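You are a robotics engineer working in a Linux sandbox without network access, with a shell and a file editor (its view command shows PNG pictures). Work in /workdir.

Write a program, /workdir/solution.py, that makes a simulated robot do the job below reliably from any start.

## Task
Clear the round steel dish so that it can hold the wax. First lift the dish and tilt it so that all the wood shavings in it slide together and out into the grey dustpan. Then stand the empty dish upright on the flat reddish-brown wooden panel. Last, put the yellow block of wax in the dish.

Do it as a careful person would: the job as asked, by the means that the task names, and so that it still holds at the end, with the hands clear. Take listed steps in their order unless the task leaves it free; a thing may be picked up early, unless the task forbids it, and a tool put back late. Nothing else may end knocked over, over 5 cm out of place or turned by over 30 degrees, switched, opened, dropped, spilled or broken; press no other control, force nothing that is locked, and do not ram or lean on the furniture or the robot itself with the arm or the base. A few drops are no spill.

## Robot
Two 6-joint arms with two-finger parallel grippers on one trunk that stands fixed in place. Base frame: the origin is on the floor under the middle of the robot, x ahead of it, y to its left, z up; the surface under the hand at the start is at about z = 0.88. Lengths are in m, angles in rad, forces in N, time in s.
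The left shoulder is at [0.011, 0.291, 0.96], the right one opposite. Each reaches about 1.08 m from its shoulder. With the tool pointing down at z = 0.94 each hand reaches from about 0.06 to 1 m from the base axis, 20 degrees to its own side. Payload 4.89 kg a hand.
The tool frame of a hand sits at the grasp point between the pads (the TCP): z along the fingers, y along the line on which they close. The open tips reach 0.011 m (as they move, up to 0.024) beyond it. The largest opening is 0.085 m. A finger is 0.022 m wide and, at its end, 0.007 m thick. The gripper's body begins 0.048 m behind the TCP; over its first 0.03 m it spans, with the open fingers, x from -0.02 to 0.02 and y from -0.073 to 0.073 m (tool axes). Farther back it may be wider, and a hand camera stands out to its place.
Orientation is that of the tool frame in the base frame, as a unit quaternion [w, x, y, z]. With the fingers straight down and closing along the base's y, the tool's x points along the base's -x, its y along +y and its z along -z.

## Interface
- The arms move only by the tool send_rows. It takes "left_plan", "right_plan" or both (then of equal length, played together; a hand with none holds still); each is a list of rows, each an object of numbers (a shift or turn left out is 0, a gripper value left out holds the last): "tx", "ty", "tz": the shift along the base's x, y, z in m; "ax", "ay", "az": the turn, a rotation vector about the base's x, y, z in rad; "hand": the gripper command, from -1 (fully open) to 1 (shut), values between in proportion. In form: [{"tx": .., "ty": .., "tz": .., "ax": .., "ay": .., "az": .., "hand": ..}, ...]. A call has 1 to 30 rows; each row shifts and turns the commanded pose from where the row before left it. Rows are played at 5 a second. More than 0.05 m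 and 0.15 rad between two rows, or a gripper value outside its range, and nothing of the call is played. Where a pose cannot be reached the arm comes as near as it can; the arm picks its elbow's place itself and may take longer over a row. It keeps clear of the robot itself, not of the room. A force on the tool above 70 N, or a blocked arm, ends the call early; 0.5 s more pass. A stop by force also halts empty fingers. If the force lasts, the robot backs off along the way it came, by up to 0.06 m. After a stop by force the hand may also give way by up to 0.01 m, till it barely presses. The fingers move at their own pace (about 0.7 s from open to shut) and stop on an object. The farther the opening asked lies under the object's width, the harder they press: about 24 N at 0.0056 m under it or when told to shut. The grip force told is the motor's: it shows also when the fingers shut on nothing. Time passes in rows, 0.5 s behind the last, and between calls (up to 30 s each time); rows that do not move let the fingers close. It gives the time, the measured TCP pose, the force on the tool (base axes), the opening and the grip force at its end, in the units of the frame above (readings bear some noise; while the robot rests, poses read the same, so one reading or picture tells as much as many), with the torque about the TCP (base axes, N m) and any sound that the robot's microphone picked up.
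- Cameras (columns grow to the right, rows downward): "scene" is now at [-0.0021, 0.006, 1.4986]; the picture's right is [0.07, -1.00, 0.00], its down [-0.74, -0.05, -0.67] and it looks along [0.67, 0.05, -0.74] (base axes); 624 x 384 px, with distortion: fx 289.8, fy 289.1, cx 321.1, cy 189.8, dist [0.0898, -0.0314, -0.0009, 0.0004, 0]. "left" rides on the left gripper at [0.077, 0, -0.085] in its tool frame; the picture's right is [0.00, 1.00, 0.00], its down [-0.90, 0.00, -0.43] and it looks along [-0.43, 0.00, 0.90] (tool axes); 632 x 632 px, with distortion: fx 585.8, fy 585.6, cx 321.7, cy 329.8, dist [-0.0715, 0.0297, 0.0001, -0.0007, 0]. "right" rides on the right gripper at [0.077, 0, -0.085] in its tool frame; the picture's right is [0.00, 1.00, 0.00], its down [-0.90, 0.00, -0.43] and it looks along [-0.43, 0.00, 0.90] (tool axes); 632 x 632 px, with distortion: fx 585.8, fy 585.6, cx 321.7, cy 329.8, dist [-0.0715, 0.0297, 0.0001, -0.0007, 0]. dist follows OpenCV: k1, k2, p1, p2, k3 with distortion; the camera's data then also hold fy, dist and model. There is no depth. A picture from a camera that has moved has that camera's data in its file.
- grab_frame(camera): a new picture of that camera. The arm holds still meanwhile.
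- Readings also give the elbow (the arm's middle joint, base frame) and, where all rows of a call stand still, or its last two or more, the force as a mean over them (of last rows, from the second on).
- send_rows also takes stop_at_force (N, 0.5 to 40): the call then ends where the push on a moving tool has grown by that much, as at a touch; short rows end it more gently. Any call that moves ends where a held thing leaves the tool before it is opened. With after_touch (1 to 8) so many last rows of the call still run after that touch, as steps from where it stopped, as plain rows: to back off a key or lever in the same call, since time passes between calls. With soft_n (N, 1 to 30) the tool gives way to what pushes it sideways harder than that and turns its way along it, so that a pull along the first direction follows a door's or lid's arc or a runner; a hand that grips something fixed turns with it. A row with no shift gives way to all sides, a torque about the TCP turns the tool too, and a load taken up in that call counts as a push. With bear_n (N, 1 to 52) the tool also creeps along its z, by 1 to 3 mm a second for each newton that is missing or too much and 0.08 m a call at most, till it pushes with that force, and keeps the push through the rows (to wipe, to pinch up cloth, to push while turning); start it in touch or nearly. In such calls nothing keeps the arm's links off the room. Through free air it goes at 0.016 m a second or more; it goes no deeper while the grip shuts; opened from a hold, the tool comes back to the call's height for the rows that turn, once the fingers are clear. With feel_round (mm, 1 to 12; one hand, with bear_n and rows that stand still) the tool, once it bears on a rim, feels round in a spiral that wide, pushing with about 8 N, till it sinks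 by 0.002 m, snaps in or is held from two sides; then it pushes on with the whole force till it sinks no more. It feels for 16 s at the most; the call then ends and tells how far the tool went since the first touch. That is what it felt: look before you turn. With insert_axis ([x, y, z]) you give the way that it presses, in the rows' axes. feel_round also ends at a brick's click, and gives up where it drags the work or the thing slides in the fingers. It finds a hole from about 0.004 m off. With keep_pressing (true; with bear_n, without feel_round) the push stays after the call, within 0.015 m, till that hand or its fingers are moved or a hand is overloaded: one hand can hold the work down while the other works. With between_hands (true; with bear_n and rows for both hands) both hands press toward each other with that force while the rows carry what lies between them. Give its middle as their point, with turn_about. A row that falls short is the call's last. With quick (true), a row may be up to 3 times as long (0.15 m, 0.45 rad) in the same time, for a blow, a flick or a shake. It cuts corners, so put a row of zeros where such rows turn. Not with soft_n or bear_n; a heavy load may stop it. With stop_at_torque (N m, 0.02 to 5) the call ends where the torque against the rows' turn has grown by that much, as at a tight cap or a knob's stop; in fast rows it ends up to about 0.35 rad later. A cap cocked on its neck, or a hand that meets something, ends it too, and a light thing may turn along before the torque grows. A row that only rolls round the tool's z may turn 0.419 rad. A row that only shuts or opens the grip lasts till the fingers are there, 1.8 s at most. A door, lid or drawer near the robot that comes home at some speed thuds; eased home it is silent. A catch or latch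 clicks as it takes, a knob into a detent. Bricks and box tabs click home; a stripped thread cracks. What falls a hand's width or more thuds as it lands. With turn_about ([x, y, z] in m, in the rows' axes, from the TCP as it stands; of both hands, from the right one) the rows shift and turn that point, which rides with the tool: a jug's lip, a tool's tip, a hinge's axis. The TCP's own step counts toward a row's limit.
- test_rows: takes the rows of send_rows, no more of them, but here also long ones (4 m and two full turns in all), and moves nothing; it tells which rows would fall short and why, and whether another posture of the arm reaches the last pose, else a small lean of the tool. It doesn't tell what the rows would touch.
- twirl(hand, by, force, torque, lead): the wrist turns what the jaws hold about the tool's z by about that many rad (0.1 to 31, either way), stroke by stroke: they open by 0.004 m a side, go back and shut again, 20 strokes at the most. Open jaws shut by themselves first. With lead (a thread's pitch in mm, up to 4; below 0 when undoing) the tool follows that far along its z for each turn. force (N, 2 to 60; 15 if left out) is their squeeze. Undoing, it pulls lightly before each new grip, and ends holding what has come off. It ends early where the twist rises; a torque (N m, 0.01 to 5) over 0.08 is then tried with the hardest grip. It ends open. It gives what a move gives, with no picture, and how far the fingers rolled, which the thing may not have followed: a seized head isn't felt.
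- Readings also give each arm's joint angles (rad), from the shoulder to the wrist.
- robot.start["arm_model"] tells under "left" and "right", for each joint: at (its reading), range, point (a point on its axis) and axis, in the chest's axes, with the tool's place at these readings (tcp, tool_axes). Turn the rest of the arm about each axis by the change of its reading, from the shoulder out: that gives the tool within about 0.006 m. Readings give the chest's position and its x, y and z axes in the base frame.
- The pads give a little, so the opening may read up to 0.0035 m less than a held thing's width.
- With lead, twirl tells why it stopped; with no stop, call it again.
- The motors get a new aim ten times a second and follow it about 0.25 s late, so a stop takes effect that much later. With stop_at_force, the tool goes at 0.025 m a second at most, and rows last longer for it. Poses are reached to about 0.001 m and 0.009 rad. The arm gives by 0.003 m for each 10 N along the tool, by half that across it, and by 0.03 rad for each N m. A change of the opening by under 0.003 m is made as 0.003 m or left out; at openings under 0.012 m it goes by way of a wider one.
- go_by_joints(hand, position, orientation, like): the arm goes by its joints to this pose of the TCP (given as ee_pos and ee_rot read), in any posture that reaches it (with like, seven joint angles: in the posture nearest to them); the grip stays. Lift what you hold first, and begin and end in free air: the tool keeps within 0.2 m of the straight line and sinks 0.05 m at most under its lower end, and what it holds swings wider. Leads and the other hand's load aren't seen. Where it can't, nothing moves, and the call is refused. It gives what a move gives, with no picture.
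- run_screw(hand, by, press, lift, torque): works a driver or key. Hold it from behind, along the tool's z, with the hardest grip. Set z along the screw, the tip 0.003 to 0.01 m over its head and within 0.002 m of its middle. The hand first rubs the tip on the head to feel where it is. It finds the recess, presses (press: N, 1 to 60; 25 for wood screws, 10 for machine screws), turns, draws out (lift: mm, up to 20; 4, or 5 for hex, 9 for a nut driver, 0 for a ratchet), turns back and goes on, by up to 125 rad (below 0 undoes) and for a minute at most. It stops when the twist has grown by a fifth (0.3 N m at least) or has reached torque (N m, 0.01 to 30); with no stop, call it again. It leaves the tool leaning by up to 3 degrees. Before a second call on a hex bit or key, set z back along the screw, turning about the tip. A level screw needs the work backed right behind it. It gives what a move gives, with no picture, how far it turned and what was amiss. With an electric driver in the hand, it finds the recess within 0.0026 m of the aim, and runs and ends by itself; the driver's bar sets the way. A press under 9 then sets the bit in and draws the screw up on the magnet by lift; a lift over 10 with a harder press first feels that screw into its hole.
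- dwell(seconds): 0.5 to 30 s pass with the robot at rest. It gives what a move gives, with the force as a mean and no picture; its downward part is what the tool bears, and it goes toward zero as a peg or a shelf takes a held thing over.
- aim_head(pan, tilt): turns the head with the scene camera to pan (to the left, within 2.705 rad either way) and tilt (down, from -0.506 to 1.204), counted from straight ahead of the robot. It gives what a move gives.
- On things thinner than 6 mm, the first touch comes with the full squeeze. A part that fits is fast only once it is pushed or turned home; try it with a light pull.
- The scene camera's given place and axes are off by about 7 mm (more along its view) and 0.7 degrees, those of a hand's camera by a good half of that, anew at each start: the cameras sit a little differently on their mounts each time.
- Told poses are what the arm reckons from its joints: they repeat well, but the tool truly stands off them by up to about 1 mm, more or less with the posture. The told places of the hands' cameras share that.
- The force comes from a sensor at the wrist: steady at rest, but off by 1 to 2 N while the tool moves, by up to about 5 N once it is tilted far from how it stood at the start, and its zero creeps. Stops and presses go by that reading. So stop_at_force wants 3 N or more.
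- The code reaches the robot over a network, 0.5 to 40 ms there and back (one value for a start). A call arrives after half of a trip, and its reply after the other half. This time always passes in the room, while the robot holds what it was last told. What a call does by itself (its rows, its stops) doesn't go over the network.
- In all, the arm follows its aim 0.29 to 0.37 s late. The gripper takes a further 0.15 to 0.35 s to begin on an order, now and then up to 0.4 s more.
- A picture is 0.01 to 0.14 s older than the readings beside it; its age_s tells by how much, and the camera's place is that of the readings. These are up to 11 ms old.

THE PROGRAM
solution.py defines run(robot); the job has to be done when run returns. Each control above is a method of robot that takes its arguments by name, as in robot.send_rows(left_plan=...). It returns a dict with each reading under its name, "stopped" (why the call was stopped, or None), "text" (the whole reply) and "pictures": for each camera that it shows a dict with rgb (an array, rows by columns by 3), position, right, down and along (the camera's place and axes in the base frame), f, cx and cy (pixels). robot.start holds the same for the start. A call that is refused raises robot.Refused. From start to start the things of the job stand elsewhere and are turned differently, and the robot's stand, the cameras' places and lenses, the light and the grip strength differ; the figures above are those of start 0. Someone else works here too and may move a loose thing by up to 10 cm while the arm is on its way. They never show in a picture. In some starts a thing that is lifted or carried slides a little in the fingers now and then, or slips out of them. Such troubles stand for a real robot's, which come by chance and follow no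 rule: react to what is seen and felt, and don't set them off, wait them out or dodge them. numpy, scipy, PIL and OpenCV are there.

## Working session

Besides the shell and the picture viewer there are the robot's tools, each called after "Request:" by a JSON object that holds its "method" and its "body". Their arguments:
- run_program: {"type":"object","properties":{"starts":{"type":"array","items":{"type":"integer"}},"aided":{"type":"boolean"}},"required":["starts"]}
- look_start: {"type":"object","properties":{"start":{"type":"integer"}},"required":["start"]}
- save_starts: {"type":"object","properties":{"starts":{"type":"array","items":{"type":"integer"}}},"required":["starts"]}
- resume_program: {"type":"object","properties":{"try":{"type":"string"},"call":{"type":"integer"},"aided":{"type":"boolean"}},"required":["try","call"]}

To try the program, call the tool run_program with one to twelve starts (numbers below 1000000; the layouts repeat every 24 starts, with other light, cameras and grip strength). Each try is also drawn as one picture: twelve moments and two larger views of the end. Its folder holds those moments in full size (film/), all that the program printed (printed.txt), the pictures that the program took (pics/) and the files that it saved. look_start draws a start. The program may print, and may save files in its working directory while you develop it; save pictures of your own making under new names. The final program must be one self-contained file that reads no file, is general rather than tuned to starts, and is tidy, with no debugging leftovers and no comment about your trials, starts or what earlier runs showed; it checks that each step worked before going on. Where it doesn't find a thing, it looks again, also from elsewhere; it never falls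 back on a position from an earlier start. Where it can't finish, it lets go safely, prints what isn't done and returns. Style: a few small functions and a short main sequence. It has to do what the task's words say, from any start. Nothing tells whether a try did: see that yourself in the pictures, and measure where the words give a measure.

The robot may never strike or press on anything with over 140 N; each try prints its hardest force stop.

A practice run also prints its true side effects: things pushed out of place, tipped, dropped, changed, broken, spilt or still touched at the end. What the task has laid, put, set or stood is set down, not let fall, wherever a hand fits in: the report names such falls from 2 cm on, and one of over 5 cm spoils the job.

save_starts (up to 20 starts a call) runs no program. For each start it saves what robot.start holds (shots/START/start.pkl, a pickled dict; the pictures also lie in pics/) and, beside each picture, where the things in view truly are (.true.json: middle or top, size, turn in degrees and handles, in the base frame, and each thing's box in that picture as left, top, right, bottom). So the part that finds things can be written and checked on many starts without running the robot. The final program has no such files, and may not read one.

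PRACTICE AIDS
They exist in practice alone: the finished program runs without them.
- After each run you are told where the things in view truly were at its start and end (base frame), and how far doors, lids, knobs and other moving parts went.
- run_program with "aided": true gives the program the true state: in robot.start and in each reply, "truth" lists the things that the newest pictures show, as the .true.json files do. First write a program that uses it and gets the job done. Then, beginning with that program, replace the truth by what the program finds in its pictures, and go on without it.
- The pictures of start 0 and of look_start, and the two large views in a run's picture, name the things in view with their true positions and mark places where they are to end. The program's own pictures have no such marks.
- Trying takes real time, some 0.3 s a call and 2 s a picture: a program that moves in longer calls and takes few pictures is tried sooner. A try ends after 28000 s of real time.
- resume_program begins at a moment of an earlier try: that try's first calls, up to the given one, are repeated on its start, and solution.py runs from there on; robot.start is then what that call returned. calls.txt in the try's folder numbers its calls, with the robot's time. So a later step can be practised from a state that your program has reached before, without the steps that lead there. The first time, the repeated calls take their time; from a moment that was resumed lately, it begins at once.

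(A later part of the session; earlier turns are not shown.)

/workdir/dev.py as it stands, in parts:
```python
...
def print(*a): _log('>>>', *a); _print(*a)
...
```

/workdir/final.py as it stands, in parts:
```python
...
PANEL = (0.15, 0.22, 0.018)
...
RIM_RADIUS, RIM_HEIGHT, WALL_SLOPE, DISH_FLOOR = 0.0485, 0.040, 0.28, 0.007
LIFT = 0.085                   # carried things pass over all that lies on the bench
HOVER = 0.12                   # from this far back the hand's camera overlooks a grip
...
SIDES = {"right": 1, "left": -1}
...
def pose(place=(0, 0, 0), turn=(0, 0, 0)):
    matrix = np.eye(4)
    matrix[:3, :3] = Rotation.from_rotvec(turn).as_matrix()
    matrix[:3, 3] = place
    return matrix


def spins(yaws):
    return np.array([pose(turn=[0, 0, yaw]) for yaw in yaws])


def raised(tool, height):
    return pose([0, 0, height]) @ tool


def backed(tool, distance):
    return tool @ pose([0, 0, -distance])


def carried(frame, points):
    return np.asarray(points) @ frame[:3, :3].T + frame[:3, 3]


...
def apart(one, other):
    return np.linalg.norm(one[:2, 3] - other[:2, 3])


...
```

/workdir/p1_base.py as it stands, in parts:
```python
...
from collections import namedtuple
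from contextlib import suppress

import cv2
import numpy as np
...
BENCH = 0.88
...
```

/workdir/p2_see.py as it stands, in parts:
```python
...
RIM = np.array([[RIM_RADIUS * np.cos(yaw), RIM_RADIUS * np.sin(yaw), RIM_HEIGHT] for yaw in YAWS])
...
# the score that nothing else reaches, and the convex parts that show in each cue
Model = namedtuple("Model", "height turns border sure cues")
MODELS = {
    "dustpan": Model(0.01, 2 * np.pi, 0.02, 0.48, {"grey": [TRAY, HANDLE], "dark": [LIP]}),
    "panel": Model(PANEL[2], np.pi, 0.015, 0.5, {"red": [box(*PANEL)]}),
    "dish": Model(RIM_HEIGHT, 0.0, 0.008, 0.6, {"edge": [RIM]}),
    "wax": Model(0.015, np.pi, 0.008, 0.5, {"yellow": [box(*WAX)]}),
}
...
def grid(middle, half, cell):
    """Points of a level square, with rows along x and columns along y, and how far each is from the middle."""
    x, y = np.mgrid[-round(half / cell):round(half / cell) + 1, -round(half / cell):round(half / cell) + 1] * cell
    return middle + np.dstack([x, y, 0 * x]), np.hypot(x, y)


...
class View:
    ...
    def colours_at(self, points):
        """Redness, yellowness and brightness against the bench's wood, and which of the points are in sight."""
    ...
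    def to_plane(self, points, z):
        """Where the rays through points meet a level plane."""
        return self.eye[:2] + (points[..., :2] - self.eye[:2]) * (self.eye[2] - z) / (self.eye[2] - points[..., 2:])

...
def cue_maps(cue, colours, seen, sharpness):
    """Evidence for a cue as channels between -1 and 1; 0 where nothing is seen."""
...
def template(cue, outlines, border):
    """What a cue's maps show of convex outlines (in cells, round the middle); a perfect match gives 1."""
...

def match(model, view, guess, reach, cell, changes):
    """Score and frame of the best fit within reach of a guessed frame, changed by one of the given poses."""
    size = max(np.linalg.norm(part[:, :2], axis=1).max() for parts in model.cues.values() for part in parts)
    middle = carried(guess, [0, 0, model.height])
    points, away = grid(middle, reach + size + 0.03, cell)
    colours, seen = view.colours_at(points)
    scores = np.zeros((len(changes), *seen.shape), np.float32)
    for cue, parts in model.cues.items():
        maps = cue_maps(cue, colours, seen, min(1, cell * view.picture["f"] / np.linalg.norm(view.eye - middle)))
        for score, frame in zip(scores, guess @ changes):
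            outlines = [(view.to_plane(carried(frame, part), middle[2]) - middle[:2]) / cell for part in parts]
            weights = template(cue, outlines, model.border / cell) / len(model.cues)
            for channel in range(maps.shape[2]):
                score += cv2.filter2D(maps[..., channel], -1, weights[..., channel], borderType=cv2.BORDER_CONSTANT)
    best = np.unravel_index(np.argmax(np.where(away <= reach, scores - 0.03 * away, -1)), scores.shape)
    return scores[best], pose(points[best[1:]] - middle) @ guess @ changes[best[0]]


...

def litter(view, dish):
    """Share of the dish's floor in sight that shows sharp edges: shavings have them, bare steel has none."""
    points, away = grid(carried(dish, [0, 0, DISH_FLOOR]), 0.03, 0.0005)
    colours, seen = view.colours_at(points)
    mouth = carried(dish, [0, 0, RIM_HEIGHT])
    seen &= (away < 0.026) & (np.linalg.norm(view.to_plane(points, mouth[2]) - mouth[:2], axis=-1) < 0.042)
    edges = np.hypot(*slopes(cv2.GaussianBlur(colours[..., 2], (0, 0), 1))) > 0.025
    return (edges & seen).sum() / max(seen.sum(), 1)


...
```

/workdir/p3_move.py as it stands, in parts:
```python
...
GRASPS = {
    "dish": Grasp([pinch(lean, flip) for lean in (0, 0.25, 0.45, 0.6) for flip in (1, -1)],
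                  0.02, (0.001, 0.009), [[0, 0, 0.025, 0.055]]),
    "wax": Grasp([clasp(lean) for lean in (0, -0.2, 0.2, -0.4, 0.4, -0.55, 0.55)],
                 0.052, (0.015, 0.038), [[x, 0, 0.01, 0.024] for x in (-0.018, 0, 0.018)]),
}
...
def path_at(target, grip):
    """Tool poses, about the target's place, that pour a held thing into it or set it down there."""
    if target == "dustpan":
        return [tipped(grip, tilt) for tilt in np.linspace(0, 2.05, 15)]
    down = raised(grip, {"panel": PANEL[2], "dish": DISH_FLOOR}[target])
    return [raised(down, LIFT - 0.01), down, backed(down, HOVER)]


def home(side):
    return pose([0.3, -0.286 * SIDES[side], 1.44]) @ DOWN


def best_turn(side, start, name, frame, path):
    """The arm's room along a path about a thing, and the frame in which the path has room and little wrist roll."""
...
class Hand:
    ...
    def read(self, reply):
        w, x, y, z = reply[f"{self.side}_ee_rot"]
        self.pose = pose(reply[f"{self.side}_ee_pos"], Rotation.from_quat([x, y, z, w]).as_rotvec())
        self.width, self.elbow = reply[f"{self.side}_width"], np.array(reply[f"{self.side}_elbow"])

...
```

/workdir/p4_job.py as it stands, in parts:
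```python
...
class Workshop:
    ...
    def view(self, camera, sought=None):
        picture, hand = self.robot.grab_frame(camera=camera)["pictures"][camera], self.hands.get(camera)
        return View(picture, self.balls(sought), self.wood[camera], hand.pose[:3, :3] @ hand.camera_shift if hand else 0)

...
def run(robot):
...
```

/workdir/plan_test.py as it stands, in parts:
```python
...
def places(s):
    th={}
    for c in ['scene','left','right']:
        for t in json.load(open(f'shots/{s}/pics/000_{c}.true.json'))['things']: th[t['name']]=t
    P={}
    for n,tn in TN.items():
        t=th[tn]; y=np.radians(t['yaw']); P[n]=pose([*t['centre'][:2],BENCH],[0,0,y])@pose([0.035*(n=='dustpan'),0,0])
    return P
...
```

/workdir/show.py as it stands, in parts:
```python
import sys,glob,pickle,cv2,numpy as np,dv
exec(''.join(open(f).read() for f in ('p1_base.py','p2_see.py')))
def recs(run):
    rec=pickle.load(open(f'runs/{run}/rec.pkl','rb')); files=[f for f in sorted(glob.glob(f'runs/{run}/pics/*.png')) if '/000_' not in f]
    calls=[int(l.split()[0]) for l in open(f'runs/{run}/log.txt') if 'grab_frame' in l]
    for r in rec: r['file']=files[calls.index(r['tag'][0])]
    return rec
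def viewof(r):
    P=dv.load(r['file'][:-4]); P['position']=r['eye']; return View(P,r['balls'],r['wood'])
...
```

```bash
cd /workdir; cat > t10.py <<'E'
from plan_test import *
def room(name,P,targets,side):
    best=-1
    for grip in GRASPS[name].grips:
        path=[backed(grip,HOVER),grip,raised(grip,LIFT)]
        r=best_turn(side,home(side),name,P[name],path)[0]
        for t in targets: r=min(r,best_turn(side,home(side),t,P[t],path_at(t,grip))[0])
        best=max(best,r)
    return best
for s in range(24):
    P=places(s)
    line=f'{s:2d} '+' '.join(f"{n[:4]}({P[n][0,3]:.2f},{P[n][1,3]:+.2f})" for n in P)
    for T in (['dustpan','panel'],['dustpan'],['panel']):
        line+=' | '+' '.join(f"{room('dish',P,T,side):+.3f}" for side in SIDES)
    P['dish']=raised(P['panel'],PANEL[2])
    line+=' | wax '+' '.join(f"{room('wax',P,['dish'],side):+.3f}" for side in SIDES)
    print(line)
E
python t10.py
```

```text
 0 dust(0.48,-0.13) pane(0.87,+0.25) dish(0.82,-0.25) wax(0.54,+0.22) | +0.016 +0.019 | +0.059 +0.019 | +0.016 +0.023 | wax -0.031 +0.069
 1 dust(0.46,-0.24) pane(0.87,+0.11) dish(0.79,-0.25) wax(0.68,+0.04) | +0.022 +0.015 | +0.022 +0.015 | +0.058 +0.033 | wax +0.040 +0.078
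 2 dust(0.63,-0.11) pane(0.89,+0.04) dish(0.89,-0.16) wax(0.83,+0.28) | +0.023 +0.019 | +0.023 +0.019 | +0.063 +0.025 | wax -0.032 +0.055
 3 dust(0.47,-0.21) pane(0.88,+0.16) dish(0.89,-0.15) wax(0.81,+0.01) | +0.016 +0.018 | +0.019 +0.018 | +0.035 +0.019 | wax +0.010 +0.061
 4 dust(0.41,-0.16) pane(0.86,+0.15) dish(0.84,-0.22) wax(0.70,-0.10) | +0.017 +0.024 | +0.022 +0.024 | +0.051 +0.024 | wax +0.031 +0.069
 5 dust(0.41,-0.09) pane(0.81,+0.27) dish(0.84,+0.05) wax(0.70,-0.01) | +0.021 +0.037 | +0.027 +0.037 | +0.030 +0.074 | wax +0.000 +0.069
 6 dust(0.71,+0.25) pane(0.27,-0.23) dish(0.49,+0.23) wax(0.35,+0.08) | -0.037 +0.012 | -0.037 +0.012 | +0.081 +0.084 | wax +0.070 +0.090
 7 dust(0.48,-0.23) pane(0.85,+0.06) dish(0.86,-0.28) wax(0.67,+0.10) | +0.019 -0.004 | +0.019 -0.004 | +0.067 -0.004 | wax +0.053 +0.078
 8 dust(0.41,-0.24) pane(0.83,+0.28) dish(0.87,-0.34) wax(0.64,+0.10) | +0.011 -0.047 | +0.020 -0.047 | +0.013 -0.047 | wax -0.025 +0.061
 9 dust(0.42,-0.18) pane(0.88,+0.10) dish(0.87,-0.21) wax(0.80,-0.06) | +0.019 +0.020 | +0.032 +0.020 | +0.052 +0.023 | wax +0.024 +0.052
10 dust(0.47,-0.14) pane(0.84,+0.05) dish(0.91,-0.25) wax(0.76,+0.32) | +0.021 -0.022 | +0.021 -0.022 | +0.071 -0.022 | wax -0.012 +0.059
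11 dust(0.55,-0.19) pane(0.91,+0.07) dish(0.94,-0.26) wax(0.75,+0.06) | +0.031 -0.050 | +0.043 -0.050 | +0.043 -0.050 | wax +0.038 +0.060
12 dust(0.40,-0.19) pane(0.85,+0.10) dish(0.77,-0.14) wax(0.69,+0.13) | +0.033 +0.035 | +0.043 +0.035 | +0.066 +0.076 | wax +0.029 +0.070
13 dust(0.46,-0.27) pane(0.92,-0.10) dish(0.91,-0.29) wax(0.53,+0.17) | +0.022 -0.053 | +0.022 -0.053 | +0.067 -0.053 | wax +0.061 +0.016
14 dust(0.37,-0.13) pane(0.86,+0.28) dish(0.61,-0.21) wax(0.82,+0.06) | +0.002 +0.038 | +0.022 +0.038 | +0.002 +0.070 | wax -0.044 +0.047
15 dust(0.43,-0.09) pane(0.84,+0.19) dish(0.74,-0.16) wax(0.70,-0.04) | +0.020 +0.036 | +0.023 +0.038 | +0.040 +0.079 | wax +0.027 +0.063
16 dust(0.40,-0.14) pane(0.73,-0.04) dish(0.76,-0.24) wax(0.86,+0.17) | +0.023 +0.033 | +0.023 +0.033 | +0.079 +0.059 | wax +0.009 +0.026
17 dust(0.55,-0.13) pane(0.85,+0.34) dish(0.86,-0.20) wax(0.84,+0.15) | -0.009 +0.019 | +0.023 +0.019 | -0.009 +0.025 | wax -0.079 +0.035
18 dust(0.56,-0.28) pane(0.93,+0.22) dish(0.81,-0.25) wax(0.78,-0.07) | -0.003 -0.006 | +0.023 -0.006 | -0.003 +0.021 | wax -0.061 +0.055
19 dust(0.41,-0.17) pane(0.80,+0.00) dish(0.91,-0.20) wax(0.64,+0.10) | +0.021 +0.003 | +0.021 +0.003 | +0.070 +0.003 | wax +0.073 +0.074
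20 dust(0.58,-0.11) pane(0.84,+0.36) dish(0.84,+0.10) wax(0.77,-0.01) | -0.052 +0.034 | +0.033 +0.034 | -0.052 +0.059 | wax -0.090 +0.030
21 dust(0.31,-0.11) pane(0.82,+0.19) dish(0.81,-0.17) wax(0.78,+0.01) | +0.024 +0.023 | +0.037 +0.023 | +0.047 +0.049 | wax +0.026 +0.064
22 dust(0.52,-0.28) pane(0.85,+0.12) dish(0.87,-0.32) wax(0.66,+0.02) | +0.022 -0.040 | +0.022 -0.040 | +0.061 -0.040 | wax +0.048 +0.076
23 dust(0.37,-0.09) pane(0.86,+0.25) dish(0.78,-0.21) wax(0.68,+0.07) | +0.013 +0.041 | +0.064 +0.041 | +0.013 +0.047 | wax -0.025 +0.052
```

```bash
cd /workdir; python - <<'E'
s=open('p2_see.py').read()
a=s.index('def match(model'); b=s.index('def litter(')
new='''def correlate(image, weights):
    return cv2.filter2D(np.float32(image), -1, weights, borderType=cv2.BORDER_CONSTANT)


def match(model, view, guess, reach, cell, changes, hidden=0.0):
    """The best fit within reach of a guessed frame, changed by one of the poses; hidden parts score as given."""
    size = max(np.linalg.norm(part[:, :2], axis=1).max() for parts in model.cues.values() for part in parts)
    middle = carried(guess, [0, 0, model.height])
    points, away = grid(middle, reach + size + 0.03, cell)
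    colours, seen = view.colours_at(points)
    scores, sights = np.zeros((2, len(changes), *seen.shape), np.float32)
    for cue, parts in model.cues.items():
        maps = cue_maps(cue, colours, seen, min(1, cell * view.picture["f"] / np.linalg.norm(view.eye - middle)))
        for score, sight, frame in zip(scores, sights, guess @ changes):
            outlines = [(view.to_plane(carried(frame, part), middle[2]) - middle[:2]) / cell for part in parts]
            weights = template(cue, outlines, model.border / cell) / len(model.cues)
            score += sum(correlate(maps[..., channel], weights[..., channel]) for channel in range(maps.shape[2]))
            sight += correlate(seen, np.linalg.norm(weights, axis=2))
    best = np.unravel_index(np.argmax(np.where(away <= reach, scores - hidden * sights - 0.03 * away, -9)), scores.shape)
    return Fit(scores[best], sights[best], pose(points[best[1:]] - middle) @ guess @ changes[best[0]])


def refine(name, view, guess, hidden=0.5):
    model = MODELS[name]
    turns = np.radians(np.arange(-8, 9, 2)) if model.turns else [0.0]
    return match(model, view, guess, 2 * model.border, model.border / 8, spins(turns), hidden)


def locate(name, view, guess, reach):
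    """Score and frame of a thing close to a guess or, if that fits clearly better, anywhere within reach."""
    model = MODELS[name]
    turns = np.arange(-model.turns / 2, model.turns / 2 + 1e-6, np.radians(10))
    rough = match(model, view, guess, reach, min(model.border / 2, reach / 60), spins(turns)).frame
    near, far = refine(name, view, guess), refine(name, view, rough)
    return far if far[0] > near[0] + 0.06 else near


def fit_rim(view, dish):
    """Fit a dish that may lie tilted or on top of something."""
    for step in (1, 0.5, 0.25):
        changes = [pose([0, 0, RIM_HEIGHT + 0.01 * up], [0.2 * x, 0.2 * y, 0]) @ pose([0, 0, -RIM_HEIGHT])
                   for x, y, up in step * np.mgrid[-2:3, -2:3, -2:3].reshape(3, -1).T + [0, 0, 2 * (step == 1)]]
        fit = match(MODELS["dish"], view, dish, 0.04 * step, 0.004 * step, np.array(changes))
        dish = fit.frame
    return fit


'''
s=s[:a]+new+s[b:]
s=s.replace('MODELS = {','Fit = namedtuple("Fit", "score sight frame")\nMODELS = {',1)
open('p2_see.py','w').write(s)
E
cat > t9.py <<'E'
import glob,sys,show,numpy as np
from show import *
from multiprocessing import Pool
def err(r,p):
    t=r['truth']; y=np.radians(t['yaw']); xy=np.array(t['centre'][:2])+(0.035*np.array([np.cos(y),np.sin(y)]) if r['name']=='dustpan' else 0)
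    per=MODELS[r['name']].turns or 1e-9
    return '%4.0f %4.0f %3.0f'%(*(1000*(p[:2,3]-xy)), np.degrees((np.arctan2(p[1,0],p[0,0])-y+per/2)%per-per/2))
def job(run):
    out=[]
    for r in recs(run[5:]):
        if r['kind']=='locate' and r['name']==sys.argv[1] and r['args'][0]<0.2 and r['tag'][0]<int(sys.argv[2]):
            v=viewof(r); line=f"{run[9:]} {r['tag'][0]} {r['tag'][1][0]} guess {err(r,r['guess'])}"
            for h in (0,0.5,0.7):
                f=refine(r['name'],v,r['guess'],h); line+=f" | {f.score:.2f} {f.score/max(f.sight,1e-3):.2f} {err(r,f.frame)}"
            line+=' | off'
            for d in ((.08,0),(-.08,0),(0,.08),(0,-.08)):
                f=refine(r['name'],v,pose([*d,0])@r['guess'],0.5); line+=f" {f.score/max(f.sight,1e-3):.2f}/{f.sight:.2f}/{1000*apart(f.frame,pose([*d,0])@r['guess']):.0f}"
            out.append(line)
    return out
with Pool(2) as P:
    for o in P.map(job,sorted(glob.glob('runs/008_*'))): print('\n'.join(o))
E
time python t9.py dustpan 17
```

```text
start25 13 s guess   -5   -4  -0 | 0.34 0.75   -5   -1  -0 | 0.34 0.75   -5   -1  -0 | 0.34 0.75   -5   -4  -0 | off 0.27/0.38/18 0.39/0.45/40 0.46/0.56/38 0.29/0.25/20
start25 14 r guess   -5   -4  -0 | 0.15 0.90  -10    1  -2 | 0.15 0.95    0    1  -2 | 0.15 0.96    0    1  -0 | off 0.73/0.10/11 0.60/0.20/38 0.36/0.14/40 0.98/0.07/38
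start26 13 s guess  -11    6   1 | 0.44 0.72  -11    6   1 | 0.44 0.72  -11    6   1 | 0.44 0.72   -8    6   1 | off 0.31/0.55/36 0.21/0.64/40 0.44/0.54/40 0.49/0.68/39
start26 14 r guess  -11    6   1 | 0.07 0.81   22   13   3 | 0.07 0.87   24    6   1 | 0.07 0.87   24    6   1 | off 0.85/0.08/40 0.09/0.07/40 0.44/0.14/40 0.75/0.04/33
start27 13 s guess   -6    6  -0 | 0.12 0.80   -1    4  -0 | 0.12 0.82    2    4  -0 | 0.12 0.82    4    4  -0 | off 0.56/0.11/40 0.56/0.23/35 0.56/0.18/39 0.33/0.05/40
start27 14 l guess   -6    6  -0 | 0.31 0.90   -1    1   2 | 0.31 0.93    2   -4  -0 | 0.31 0.93    2   -4  -0 | off 0.49/0.16/40 -0.07/0.27/39 0.85/0.33/30 0.76/0.30/38
start28 13 s guess    6    1  -0 | 0.05 0.69   39   14  -6 | 0.04 0.89   -4   -4  -8 | 0.04 0.89   -4   -4  -8 | off 0.62/0.07/39 0.82/0.08/31 0.81/0.05/30 0.60/0.06/40
start28 14 l guess    6    1  -0 | 0.44 0.94   -1   -1  -0 | 0.44 0.94   -1   -1  -0 | 0.44 0.94   -1   -1  -0 | off 0.46/0.12/40 0.48/0.45/40 0.73/0.17/39 0.46/0.38/40
start29 13 s guess   -8   -2  -0 | 0.15 0.59  -33    1   2 | 0.13 0.87  -11   -4  -2 | 0.12 0.89   -1    1   2 | off 0.88/0.05/39 0.46/0.29/40 0.25/0.29/40 0.68/0.10/18
start29 14 l guess   -8   -2  -0 | 0.12 0.77  -18   -4   8 | 0.11 0.94    4   -2   4 | 0.11 0.96    4   -2   2 | off 0.61/0.08/29 0.54/0.18/38 0.95/0.06/39 0.36/0.15/39
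start30 13 s guess   -9    2   1 | 0.64 0.85   -9    2   1 | 0.64 0.85   -6    2   1 | 0.64 0.85   -6    2   1 | off 0.62/0.69/40 0.59/0.82/40 -0.03/0.33/40 0.15/0.78/15
start30 14 l guess   -9    2   1 | 0.11 0.81    1   40   1 | 0.10 0.85    1   25   1 | 0.10 0.85    1   25   1 | off 0.37/0.09/40 0.39/0.14/40 0.81/0.13/34 0.22/0.12/40
start31 14 s guess   13   -6  -1 | 0.39 0.64   13   -1   1 | 0.39 0.64   13   -3   1 | 0.39 0.64   13   -3   1 | off 0.29/0.63/40 0.36/0.62/40 0.36/0.67/39 0.22/0.60/40
start31 15 r guess   13   -6  -1 | 0.26 0.77   -2    2   1 | 0.26 0.77   -2    2   1 | 0.26 0.77   -2    2   1 | off 0.56/0.18/25 0.66/0.32/40 0.25/0.06/40 0.98/0.08/10
start32 13 s guess   -7   -0  -0 | 0.60 0.90   -7   -0  -0 | 0.60 0.90   -7   -0  -0 | 0.60 0.90   -7   -0  -0 | off 0.29/0.71/40 0.19/0.24/40 0.39/0.72/40 0.41/0.08/39
start32 14 r guess   -7   -0  -0 | 0.24 0.84    3   -0  -0 | 0.24 0.86    1    2  -0 | 0.24 0.86    1    2  -0 | off 0.46/0.26/40 0.06/0.13/40 0.37/0.16/39 0.44/0.34/39
start33 13 s guess    6    1   1 | 0.59 0.92    6    1   1 | 0.59 0.92    6    1   1 | 0.59 0.92    6    1   1 | off 0.44/0.65/39 0.54/0.63/39 0.16/0.73/40 0.10/0.08/40
start33 14 r guess    6    1   1 | 0.32 0.92    1   -1  -1 | 0.32 0.93    3    1  -1 | 0.32 0.93    3    1  -1 | off 0.68/0.22/39 0.62/0.38/39 0.65/0.10/40 0.33/0.13/40
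start34 13 s guess   -5  -14  -1 | 0.65 0.81   -7  -12  -1 | 0.65 0.81   -7  -14  -1 | 0.65 0.81   -7  -14  -1 | off 0.15/0.87/25 0.17/0.81/25 0.63/0.89/39 0.52/0.71/38
start34 14 r guess   -7  -12  -1 | 0.09 0.76   15  -17  -9 | 0.08 0.94    3    1  -1 | 0.08 0.94    3    1  -1 | off 0.45/0.04/40 0.69/0.09/13 0.46/0.04/5 0.20/0.14/40
start34 16 s guess   55  -79 -103 | 0.21 0.32   55  -39 -105 | 0.21 0.32   55  -39 -107 | 0.21 0.32   55  -39 -107 | off 0.13/0.62/39 0.26/0.74/19 0.38/0.72/35 0.16/0.62/40
start35 13 s guess    0   13   0 | 0.60 0.92    0   13   0 | 0.60 0.92    0   11   0 | 0.60 0.92    0   11   0 | off 0.21/0.32/35 0.16/0.76/10 0.67/0.76/40 0.60/0.59/40
start35 14 r guess    0   13   0 | 0.34 0.96    0    1   0 | 0.34 0.96    0    1   0 | 0.34 0.96    0    1   0 | off 0.06/0.14/40 0.52/0.16/38 0.84/0.38/40 0.88/0.32/38
start42 14 s guess   26   -6   2 | 0.11 0.30   -7  -26  -6 | 0.07 0.33   23    7   8 | -0.00 -0.03   58   17  10 | off 0.51/0.03/40 0.31/0.35/39 0.36/0.09/40 -0.13/0.10/40
start42 15 l guess   26   -6   2 | 0.18 0.73   -4   17   8 | 0.17 0.89   -9   -1  -2 | 0.17 0.89   -9   -1  -2 | off 0.19/0.14/40 0.61/0.18/40 0.44/0.22/39 0.23/0.19/40
real	0m18.688s
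user	0m34.851s
sys	0m0.609s
```

```bash
cd /workdir; python - <<'E'
s=open('p2_see.py').read()
a=s.index('def correlate('); b=s.index('def litter(')
new='''def correlate(image, weights):
    return cv2.filter2D(np.float32(image), -1, weights, borderType=cv2.BORDER_CONSTANT)


def match(model, view, guess, reach, cell, changes, doubt):
    """Score and frame of the best fit within reach of a guess, changed by one of the poses.

    What is in sight and agrees scores up to 1; doubt is taken off for all that is in sight.
    """
    size = max(np.linalg.norm(part[:, :2], axis=1).max() for parts in model.cues.values() for part in parts)
    middle = carried(guess, [0, 0, model.height])
    points, away = grid(middle, reach + size + 0.03, cell)
    colours, seen = view.colours_at(points)
    scores = np.zeros((len(changes), *seen.shape), np.float32)
    for cue, parts in model.cues.items():
        maps = cue_maps(cue, colours, seen, min(1, cell * view.picture["f"] / np.linalg.norm(view.eye - middle)))
        for score, frame in zip(scores, guess @ changes):
            outlines = [(view.to_plane(carried(frame, part), middle[2]) - middle[:2]) / cell for part in parts]
            weights = template(cue, outlines, model.border / cell) / len(model.cues)
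            score += sum(correlate(maps[..., channel], weights[..., channel]) for channel in range(maps.shape[2]))
            score -= doubt * correlate(seen, np.linalg.norm(weights, axis=2))
    best = np.unravel_index(np.argmax(np.where(away <= reach, scores - 0.03 * away, -9)), scores.shape)
    return scores[best], pose(points[best[1:]] - middle) @ guess @ changes[best[0]]


def descend(model, view, frame, reach, steps, doubt):
    """Fit from coarse to fine, with steps of tilt, turn and height."""
    counts = np.array(list(product(*[range(-2, 3) if step else [0] for step in steps])))
    for scale in (1, 0.5, 0.25):
        changes = np.array([pose([0, 0, model.height + rise], turn) @ pose([0, 0, -model.height])
                            for *turn, rise in scale * counts * steps])
        changes = changes[(frame @ changes)[:, 2, 3] > BENCH - 0.001]
        score, frame = match(model, view, frame, reach, scale * model.border / 2, changes, doubt)
        reach = scale * model.border
    return score, frame


def refine(name, view, guess, reach, doubt=0.5):
    """Score and frame of a thing near a guess; it is taken to be tilted or raised only if that fits clearly better."""
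    model = MODELS[name]
    plain = descend(model, view, guess, reach, [0, 0, 0.1 * bool(model.turns), 0], doubt)
    free = descend(model, view, guess, reach, model.upsets, doubt) if model.upsets else plain
    return free if free[0] > plain[0] + 0.1 else plain


def locate(name, view, guess, reach):
    """Score and frame of a thing anywhere within reach and turned in any way."""
    model = MODELS[name]
    turns = np.arange(-model.turns / 2, model.turns / 2 + 1e-6, np.radians(10))
    rough = match(model, view, guess, reach, min(model.border / 2, reach / 60), spins(turns), 0)[1]
    return refine(name, view, rough, 2 * model.border, 0)


'''
s=s[:a]+new+s[b:]
s=s.replace('Fit = namedtuple("Fit", "score sight frame")\n','')
s=s.replace('"height turns border sure cues"','"height turns border sure upsets cues"')
s=s.replace('0.48, {','0.48, None, {').replace('0.015, 0.5, {','0.015, 0.5, None, {').replace('0.6, {','0.6, [0.2, 0.2, 0, 0.01], {').replace('0.008, 0.5, {','0.008, 0.5, [0, 0, 0.1, 0.012], {')
open('p2_see.py','w').write(s)
s=open('p1_base.py').read()
s=s.replace('from contextlib import suppress\n','from contextlib import suppress\nfrom itertools import product\n')
open('p1_base.py','w').write(s)
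E
cat > t9.py <<'E'
import glob,sys,show,numpy as np,time
from show import *
from multiprocessing import Pool
def err(r,p):
    t=r['truth']; y=np.radians(t['yaw']); xy=np.array(t['centre'][:2])+(0.035*np.array([np.cos(y),np.sin(y)]) if r['name']=='dustpan' else 0)
    per=MODELS[r['name']].turns or 1e-9
    c=carried(p,[0,0,{'dish':.02,'wax':.011}.get(r['name'],0)])
    return '%3.0f %3.0f %3.0f y%2.0f t%2.0f'%(*(1000*(c[:2]-xy)),1000*(c[2]-t['centre'][2]), np.degrees((np.arctan2(p[1,0],p[0,0])-y+per/2)%per-per/2),np.degrees(np.arccos(min(1,p[2,2])))-t['tilt'])
def job(run):
    out=[]; M=MODELS[sys.argv[1]]
    for r in recs(run[5:]):
        if r['kind']!='litter' and r['name']==sys.argv[1] and r['tag'][1]!='scene' and (not r['args'] or r['args'][0]<0.2) and r['tag'][0]<int(sys.argv[2]):
            v=viewof(r); line=f"{run[9:]} {r['tag'][0]:2d} d{np.linalg.norm(v.eye-r['guess'][:3,3]):.2f} g {err(r,r['guess'])}"
            t0=time.time()
            for g in (r['guess'], raised(r['guess'],0.02), r['guess']@pose([0,0,.05],[0.2,0.2,0])@pose([0,0,-.04]))[:3 if r['name']=='dish' else 2]:
                a=descend(M,v,g,0.04,[0,0,0.1*bool(M.turns),0],0.5); b=descend(M,v,g,0.04,M.upsets,0.5) if M.upsets else a
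                line+=f" | {a[0]:.2f} " + (err(r,a[1]) if g is r['guess'] else '') + f" >{b[0]:.2f} {err(r,b[1])}"
            out.append(line+f' {time.time()-t0:.0f}s')
    return out
with Pool(2) as P:
    for o in P.map(job,sorted(glob.glob('runs/008_*'))): print('\n'.join(o))
E
time python t9.py dish 30
```

```text
start25  6 d0.27 g  -6   0   0 y-0 t 0 | 0.38  -1   1   0 y-0 t 0 >0.38  -1   1   0 y-0 t 0 | -0.18  >0.38  -1   1   0 y-0 t 0 | 0.05  >0.38  -1   1   0 y-0 t 3 4s
start25  8 d0.19 g  -1   1   0 y-0 t 0 | 0.33  -2   0   0 y-0 t 0 >0.33  -2   0   0 y-0 t 0 | -0.02  >0.33  -2   0   0 y-0 t 0 | -0.03  >0.33  -2   0   0 y-0 t 0 4s
start25 19 d0.16 g  -4   1  11 y-0 t 0 | -0.03 -20  -3  11 y-0 t 0 >0.13 -23   1 -12 y-0 t24 | -0.00  >0.09 -33  -4   2 y 0 t27 | 0.03  >0.12 -25  -0  -7 y-0 t25 6s
start25 27 d0.16 g  -4   0  17 y 0 t-2 | -0.01 -10  -4  17 y 0 t-2 >0.13 -24   0  -8 y 0 t24 | -0.04  >0.09 -34  -4   6 y 0 t26 | -0.05  >0.11 -29  -2  -2 y 0 t26 6s
start26  6 d0.27 g -14   6   0 y 0 t 0 | 0.28   3   1   0 y 0 t 0 >0.44  -0   0   5 y 0 t 3 | -0.13  >0.44  -1   1   5 y 0 t 3 | 0.08  >0.45  -3   0   8 y-0 t 0 5s
start26  8 d0.19 g   3   1   0 y 0 t 0 | 0.14   2   1   0 y 0 t 0 >0.13   7  16  -2 y 0 t27 | 0.03  >0.13   7  16  -2 y 0 t27 | 0.00  >0.14   8  17  -4 y-0 t30 5s
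start26 25 d0.27 g -14   5   0 y-0 t 0 | 0.27   3   2   0 y-0 t 0 >0.45  -2   0   7 y-0 t 0 | -0.11  >0.44  -1   1   5 y-0 t 3 | 0.09  >0.45  -2   0   7 y-0 t 0 6s
start26 27 d0.19 g   3   2   0 y-0 t 0 | 0.15   1   0   0 y-0 t 0 >0.12   6  15  -2 y 0 t27 | 0.01  >0.12   6  15  -2 y 0 t27 | 0.03  >0.26  -1   1   3 y-0 t 3 5s
start27  6 d0.27 g  -5   9   0 y-0 t 0 | 0.36  -1  -1   0 y-0 t 0 >0.41  -1  -0   3 y-0 t 3 | -0.11  >0.41  -3   1   5 y-0 t 0 | 0.11  >0.41  -1  -0   3 y-0 t 3 5s
start27  8 d0.20 g  -1  -1   0 y-0 t 0 | 0.31   0  -1   0 y-0 t 0 >0.33  -1  -0   2 y-0 t 0 | -0.09  >0.33  -1  -0   2 y-0 t 0 | 0.10  >0.32  -3   2   5 y-0 t 3 3s
start27 19 d0.17 g   1   0  -1 y-0 t-2 | 0.13   1  -1  -1 y-0 t-2 >0.19 -16   1 -33 y 0 t24 | 0.10  >0.13 -25  -1  -9 y-0 t19 | 0.10  >0.14 -16  -8 -22 y 0 t19 5s
start27 27 d0.27 g   1  -0   0 y 0 t 0 | 0.42  -0  -1   0 y 0 t 0 >0.48  -2  -2   5 y 0 t 0 | 0.02  >0.48  -2  -2   5 y 0 t 0 | 0.20  >0.48  -3  -2   5 y 0 t 0 6s
start28  6 d0.28 g   9   5   0 y-0 t 0 | 0.34   0  -1   0 y-0 t 0 >0.37  -2   1   5 y-0 t 0 | -0.01  >0.37  -2   1   5 y-0 t 0 | 0.14  >0.37  -3   1   5 y-0 t 0 5s
start28  8 d0.21 g   0  -1   0 y-0 t 0 | 0.31   1  -1   0 y-0 t 0 >0.34  -1   0   3 y-0 t 0 | -0.05  >0.34  -1   0   3 y-0 t 0 | 0.11  >0.34  -1   0   3 y-0 t 0 4s
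start28 19 d0.18 g  -3  -2  -0 y-0 t-8 | 0.10  -0  -4  -0 y-0 t-8 >0.12   6 -10  -8 y-0 t 2 | 0.11  >0.12   5  -9  -7 y-0 t 2 | 0.03  >0.10  27  32  31 y-0 t37 6s
start28 27 d0.29 g  -0  -8   0 y-0 t 0 | 0.42  -0  -2   0 y-0 t 0 >0.47  -3  -2   5 y-0 t 0 | -0.00  >0.47  -3  -2   5 y-0 t 0 | 0.21  >0.47  -3  -2   5 y-0 t 0 6s
start29  6 d0.27 g -22   3   0 y 0 t 0 | 0.34   0  -2   0 y 0 t 0 >0.44  -2  -2   3 y 0 t 3 | -0.08  >0.44  -2  -2   3 y 0 t 3 | -0.06  >0.44  -5  -1   5 y 0 t 0 5s
start29  8 d0.19 g   0  -2   0 y 0 t 0 | 0.23  -1  -1   0 y 0 t 0 >0.25  -4  -1   3 y 0 t 0 | 0.04  >0.25  -4  -1   3 y 0 t 0 | -0.04  >0.24  -2  -2   0 y 0 t 0 4s
start29 25 d0.27 g -23   2   0 y-0 t 0 | 0.35   0  -2   0 y-0 t 0 >0.45  -2  -1   3 y-0 t 3 | -0.06  >0.45  -2  -1   3 y-0 t 3 | -0.06  >0.45  -5  -2   5 y-0 t 0 5s
start29 27 d0.19 g   0  -2   0 y-0 t 0 | 0.21  -2  -2   0 y-0 t 0 >0.25  -1  -1   0 y-0 t 3 | 0.04  >0.25  -1  -1   0 y-0 t 3 | -0.03  >0.26  -4  -2   3 y-0 t 0 4s
start30  6 d0.27 g  -7   2   0 y-0 t 0 | 0.33  -2   1   0 y-0 t 0 >0.38  -2  -2   5 y-0 t 0 | -0.06  >0.38  -2  -2   5 y-0 t 0 | 0.10  >0.38  -2  -3   5 y-0 t 0 5s
start30  8 d0.19 g  -2   1   0 y-0 t 0 | 0.21  -1   1   0 y-0 t 0 >0.24  -2  -1   2 y-0 t 0 | 0.03  >0.24  -2  -1   2 y-0 t 0 | 0.10  >0.23  -2  -2   3 y-0 t 0 4s
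start30 25 d0.27 g  -7   2   0 y 0 t 0 | 0.33  -1   1   0 y 0 t 0 >0.38  -2  -2   5 y 0 t 3 | -0.10  >0.38  -2  -2   5 y 0 t 3 | 0.10  >0.39  -2  -3   5 y 0 t 0 4s
start30 27 d0.19 g  -1   1   0 y 0 t 0 | 0.22  -2   1   0 y 0 t 0 >0.12  12 -15   8 y 0 t30 | 0.07  >0.12  14 -13   1 y 0 t31 | 0.11  >0.12  11 -16   8 y 0 t29 6s
start31  7 d0.27 g   0  -0   0 y-0 t 0 | 0.38   1  -1   0 y-0 t 0 >0.42   0   0   0 y-0 t 3 | 0.00  >0.42   0   0   0 y-0 t 3 | 0.07  >0.42   0  -0   0 y-0 t 3 4s
start31  9 d0.19 g   1  -1   0 y-0 t 0 | 0.26   0  -0   0 y-0 t 0 >0.27  -3   1   3 y-0 t 0 | -0.04  >0.27  -3   1   3 y-0 t 0 | -0.02  >0.27  -1   1   0 y 0 t 0 4s
start31 20 d0.16 g  -0   0   0 y-0 t-1 | 0.07  -0  -1   0 y-0 t-1 >0.11 -16  -2 -19 y-0 t20 | 0.02  >0.08 -19 -12  -7 y-0 t25 | 0.03  >0.08 -24 -12  -2 y 0 t25 6s
start31 28 d0.27 g   1   0   0 y 0 t 0 | 0.45   1  -3   0 y 0 t 0 >0.47   1  -4   2 y 0 t 0 | -0.07  >0.47   1  -4   2 y 0 t 0 | 0.06  >0.47   1  -2   0 y 0 t 3 6s
start32  6 d0.27 g  -4  -5   0 y 0 t 0 | 0.35   0  -1   0 y 0 t 0 >0.38   0  -1   0 y-0 t 4 | -0.05  >0.38   0  -1   0 y-0 t 4 | 0.09  >0.38  -1   0   3 y-0 t 0 4s
start32  8 d0.20 g   0  -2   0 y 0 t 0 | 0.28   0  -1   0 y 0 t 0 >0.29  -1   0   0 y 0 t 3 | 0.07  >0.29  -1   0   0 y 0 t 3 | 0.03  >0.30  -1   0   0 y-0 t 3 4s
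start32 23 d0.27 g  -5   1  -4 y-0 t 0 | 0.27   4  -0  -4 y-0 t 0 >0.37  -2  -1   3 y-0 t 0 | -0.00  >0.37  -2  -1   3 y-0 t 0 | 0.10  >0.36  -3  -1   4 y-0 t 0 5s
start32 25 d0.20 g   4  -0  -4 y-0 t 0 | 0.25   5  -1  -4 y-0 t 0 >0.29   3  -1  -4 y 0 t 4 | 0.06  >0.29   3  -1  -4 y 0 t 4 | 0.02  >0.30   1  -0  -1 y-0 t 3 4s
start33  6 d0.27 g   7   4   0 y 0 t 0 | 0.38  -1   1   0 y 0 t 0 >0.45  -2  -3   5 y 0 t 0 | -0.10  >0.45  -2  -3   5 y 0 t 0 | 0.08  >0.44  -0  -1   3 y 0 t 3 5s
start33  8 d0.19 g  -1   1   0 y 0 t 0 | 0.25   0  -1   0 y 0 t 0 >0.30  -1  -2   2 y 0 t 0 | -0.04  >0.30  -1  -2   2 y 0 t 0 | 0.02  >0.30  -1  -2   3 y 0 t 0 4s
start33 19 d0.16 g   0   0  -1 y-0 t 0 | 0.06   1  -1  -1 y-0 t 0 >0.15 -14  -8 -19 y 0 t20 | 0.04  >0.07  16   9  -8 y-0 t22 | -0.07  >0.15 -17  -6 -15 y-0 t23 7s
start33 27 d0.26 g  -0   2   0 y 0 t 0 | 0.39   1   1   0 y 0 t 0 >0.47  -2   2   5 y 0 t 0 | 0.01  >0.47  -2   2   5 y 0 t 0 | 0.19  >0.48  -2   2   5 y 0 t 0 6s
start34  6 d0.28 g   4 -22   0 y 0 t 0 | 0.35   1   1   0 y 0 t 0 >0.45  -1  -2   5 y 0 t 3 | -0.03  >0.45  -1  -2   5 y 0 t 3 | -0.01  >0.45  -1  -3   5 y 0 t 3 5s
start34  8 d0.20 g   1   1   0 y 0 t 0 | 0.19   1   1   0 y 0 t 0 >0.32  -2  -3   5 y 0 t 0 | 0.01  >0.32  -2  -3   5 y 0 t 0 | 0.01  >0.32  -2  -4   5 y 0 t 0 5s
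start35  6 d0.28 g  -8  17   0 y 0 t 0 | 0.34   0   1   0 y 0 t 0 >0.42  -2   2   5 y 0 t 0 | -0.11  >0.42  -2   2   5 y 0 t 0 | 0.10  >0.42  -0   1   3 y-0 t 3 5s
start35  8 d0.20 g   0   1   0 y 0 t 0 | 0.29   0   0   0 y 0 t 0 >0.34  -2   1   3 y 0 t 0 | 0.01  >0.34  -2   1   3 y 0 t 0 | 0.06  >0.34  -2   1   3 y 0 t 0 5s
start35 19 d0.17 g  -0   0  -1 y 0 t-2 | 0.06  -0   0  -1 y 0 t-2 >0.19  -6   9 -27 y-0 t15 | -0.06  >0.13 -23   3  -9 y 0 t18 | 0.01  >0.16 -15   7 -19 y-0 t16 6s
start35 27 d0.28 g  -1   1   0 y 0 t 0 | 0.43  -0   2   0 y 0 t 0 >0.47   1   1   3 y 0 t 3 | 0.06  >0.47   1   1   3 y 0 t 3 | 0.11  >0.48  -1  -1   5 y 0 t 0 6s
start42  7 d0.28 g  -9  -4   0 y-0 t 0 | 0.35   1   1   0 y-0 t 0 >0.41   2   0   0 y-0 t 4 | -0.03  >0.40   2   0  -0 y-0 t 4 | 0.09  >0.40   2   1   0 y 0 t 4 5s
start42  9 d0.20 g   3   0   0 y-0 t 0 | 0.28   1   0   0 y-0 t 0 >0.29  -3   3   5 y 0 t 3 | 0.09  >0.29  -3   3   5 y 0 t 3 | 0.09  >0.29   1   1   0 y-0 t 3 4s
start42 29 d0.28 g -10  -4   0 y 0 t 0 | 0.36   1   0   0 y 0 t 0 >0.40   1   0   0 y 0 t 4 | -0.03  >0.40   1   0   0 y 0 t 4 | 0.10  >0.39   1   1   0 y-0 t 4 4s
real	1m52.983s
user	3m35.181s
sys	0m1.804s
```

```bash
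cd /workdir; cat > t11.py <<'E'
import glob,sys,show,numpy as np,time,re
from show import *
exec(open('p3_move.py').read())
def tool_of(P):
    # hand pose from the camera's axes
    R=np.array([P['right'],P['down'],P['along']]).T
    C=np.array([[0,1,0],[-0.9,0,-0.43],[-0.43,0,0.9]]).T; C=C/np.linalg.norm(C,axis=0)
    T=np.eye(4); T[:3,:3]=R@C.T; return T
for run in sorted(glob.glob('runs/008_*')):
    R=recs(run[5:]); line=run[9:]
    hov=[r for r in R if r['name']=='dish' and r['kind']=='locate' and r['tag'][1]!='scene' and r['args'][0]<0.2][0]
    v=viewof(hov); line+=' radii '
    for rad in (0.0485,0.049,0.0495,0.05):
        M=MODELS['dish']._replace(cues={'edge':[RIM*[rad/RIM_RADIUS,rad/RIM_RADIUS,1]]})
        line+=' %.2f'%descend(M,v,hov['found'],0.01,[0,0,0,0],0.5)[0]
    line+=f" | hover {litter(v,hov['found']):.3f}"
    held=[r for r in R if r['name']=='dish' and r['kind']=='refine']
    pre=[r for r in R if r['name']=='dustpan' and r['tag'][1]!='scene']
    if held:
        h=held[0]; vh=viewof(h); z=tool_of(vh.picture)[:3,2]
        p=[r for r in pre if r['tag'][0]<h['tag'][0]][-1]; vp=viewof(p); vp.balls=vh.balls+np.r_[vp.eye-vh.eye,0]
        for vv,off in [(vp,vp.eye-vh.eye)]+[(viewof(x),viewof(x).eye-vh.eye) for x in held]:
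            line+=' | '+' '.join('%.3f'%litter(vv,pose(off+s*z)@h['guess']) for s in (0,.005,.01,.015))
    line+=' | panel '+' '.join('%.3f'%r['score'] for r in R if r['kind']=='litter' and r['found'][2,3]<0.92)
    print(line)
E
python t11.py
```

```text
start25 radii  0.38 0.38 0.36 0.30 | hover 0.285 | 0.269 0.239 0.211 0.190 | 0.147 0.054 0.016 0.000 | 0.268 0.199 0.121 0.058 | 0.267 0.193 0.114 0.051 | panel 0.000
start26 radii  0.28 0.34 0.40 0.43 | hover 0.283 | panel 
start27 radii  0.36 0.40 0.40 0.40 | hover 0.221 | 0.204 0.195 0.185 0.212 | 0.000 0.000 0.000 0.026 | panel 0.000
start28 radii  0.34 0.36 0.37 0.37 | hover 0.279 | 0.283 0.265 0.238 0.214 | 0.000 0.000 0.000 0.000 | panel 0.000
start29 radii  0.34 0.40 0.43 0.42 | hover 0.260 | 0.255 0.238 0.210 0.231 | 0.034 0.007 0.000 0.044 | panel 0.000
start30 radii  0.33 0.36 0.37 0.38 | hover 0.172 | 0.177 0.155 0.138 0.131 | 0.000 0.000 0.000 0.000 | panel 0.000
start31 radii  0.38 0.41 0.42 0.39 | hover 0.138 | 0.229 0.217 0.201 0.195 | 0.000 0.000 0.000 0.027 | panel 0.000
start32 radii  0.35 0.38 0.38 0.35 | hover 0.157 | panel 
start33 radii  0.38 0.42 0.44 0.45 | hover 0.198 | 0.185 0.181 0.212 0.253 | 0.000 0.000 0.021 0.084 | panel 0.000
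start34 radii  0.35 0.37 0.42 0.44 | hover 0.176 | panel 
start35 radii  0.34 0.37 0.41 0.42 | hover 0.204 | 0.228 0.206 0.184 0.217 | 0.000 0.000 0.000 0.019 | panel 0.000
start42 radii  0.35 0.38 0.39 0.38 | hover 0.195 | panel 
```

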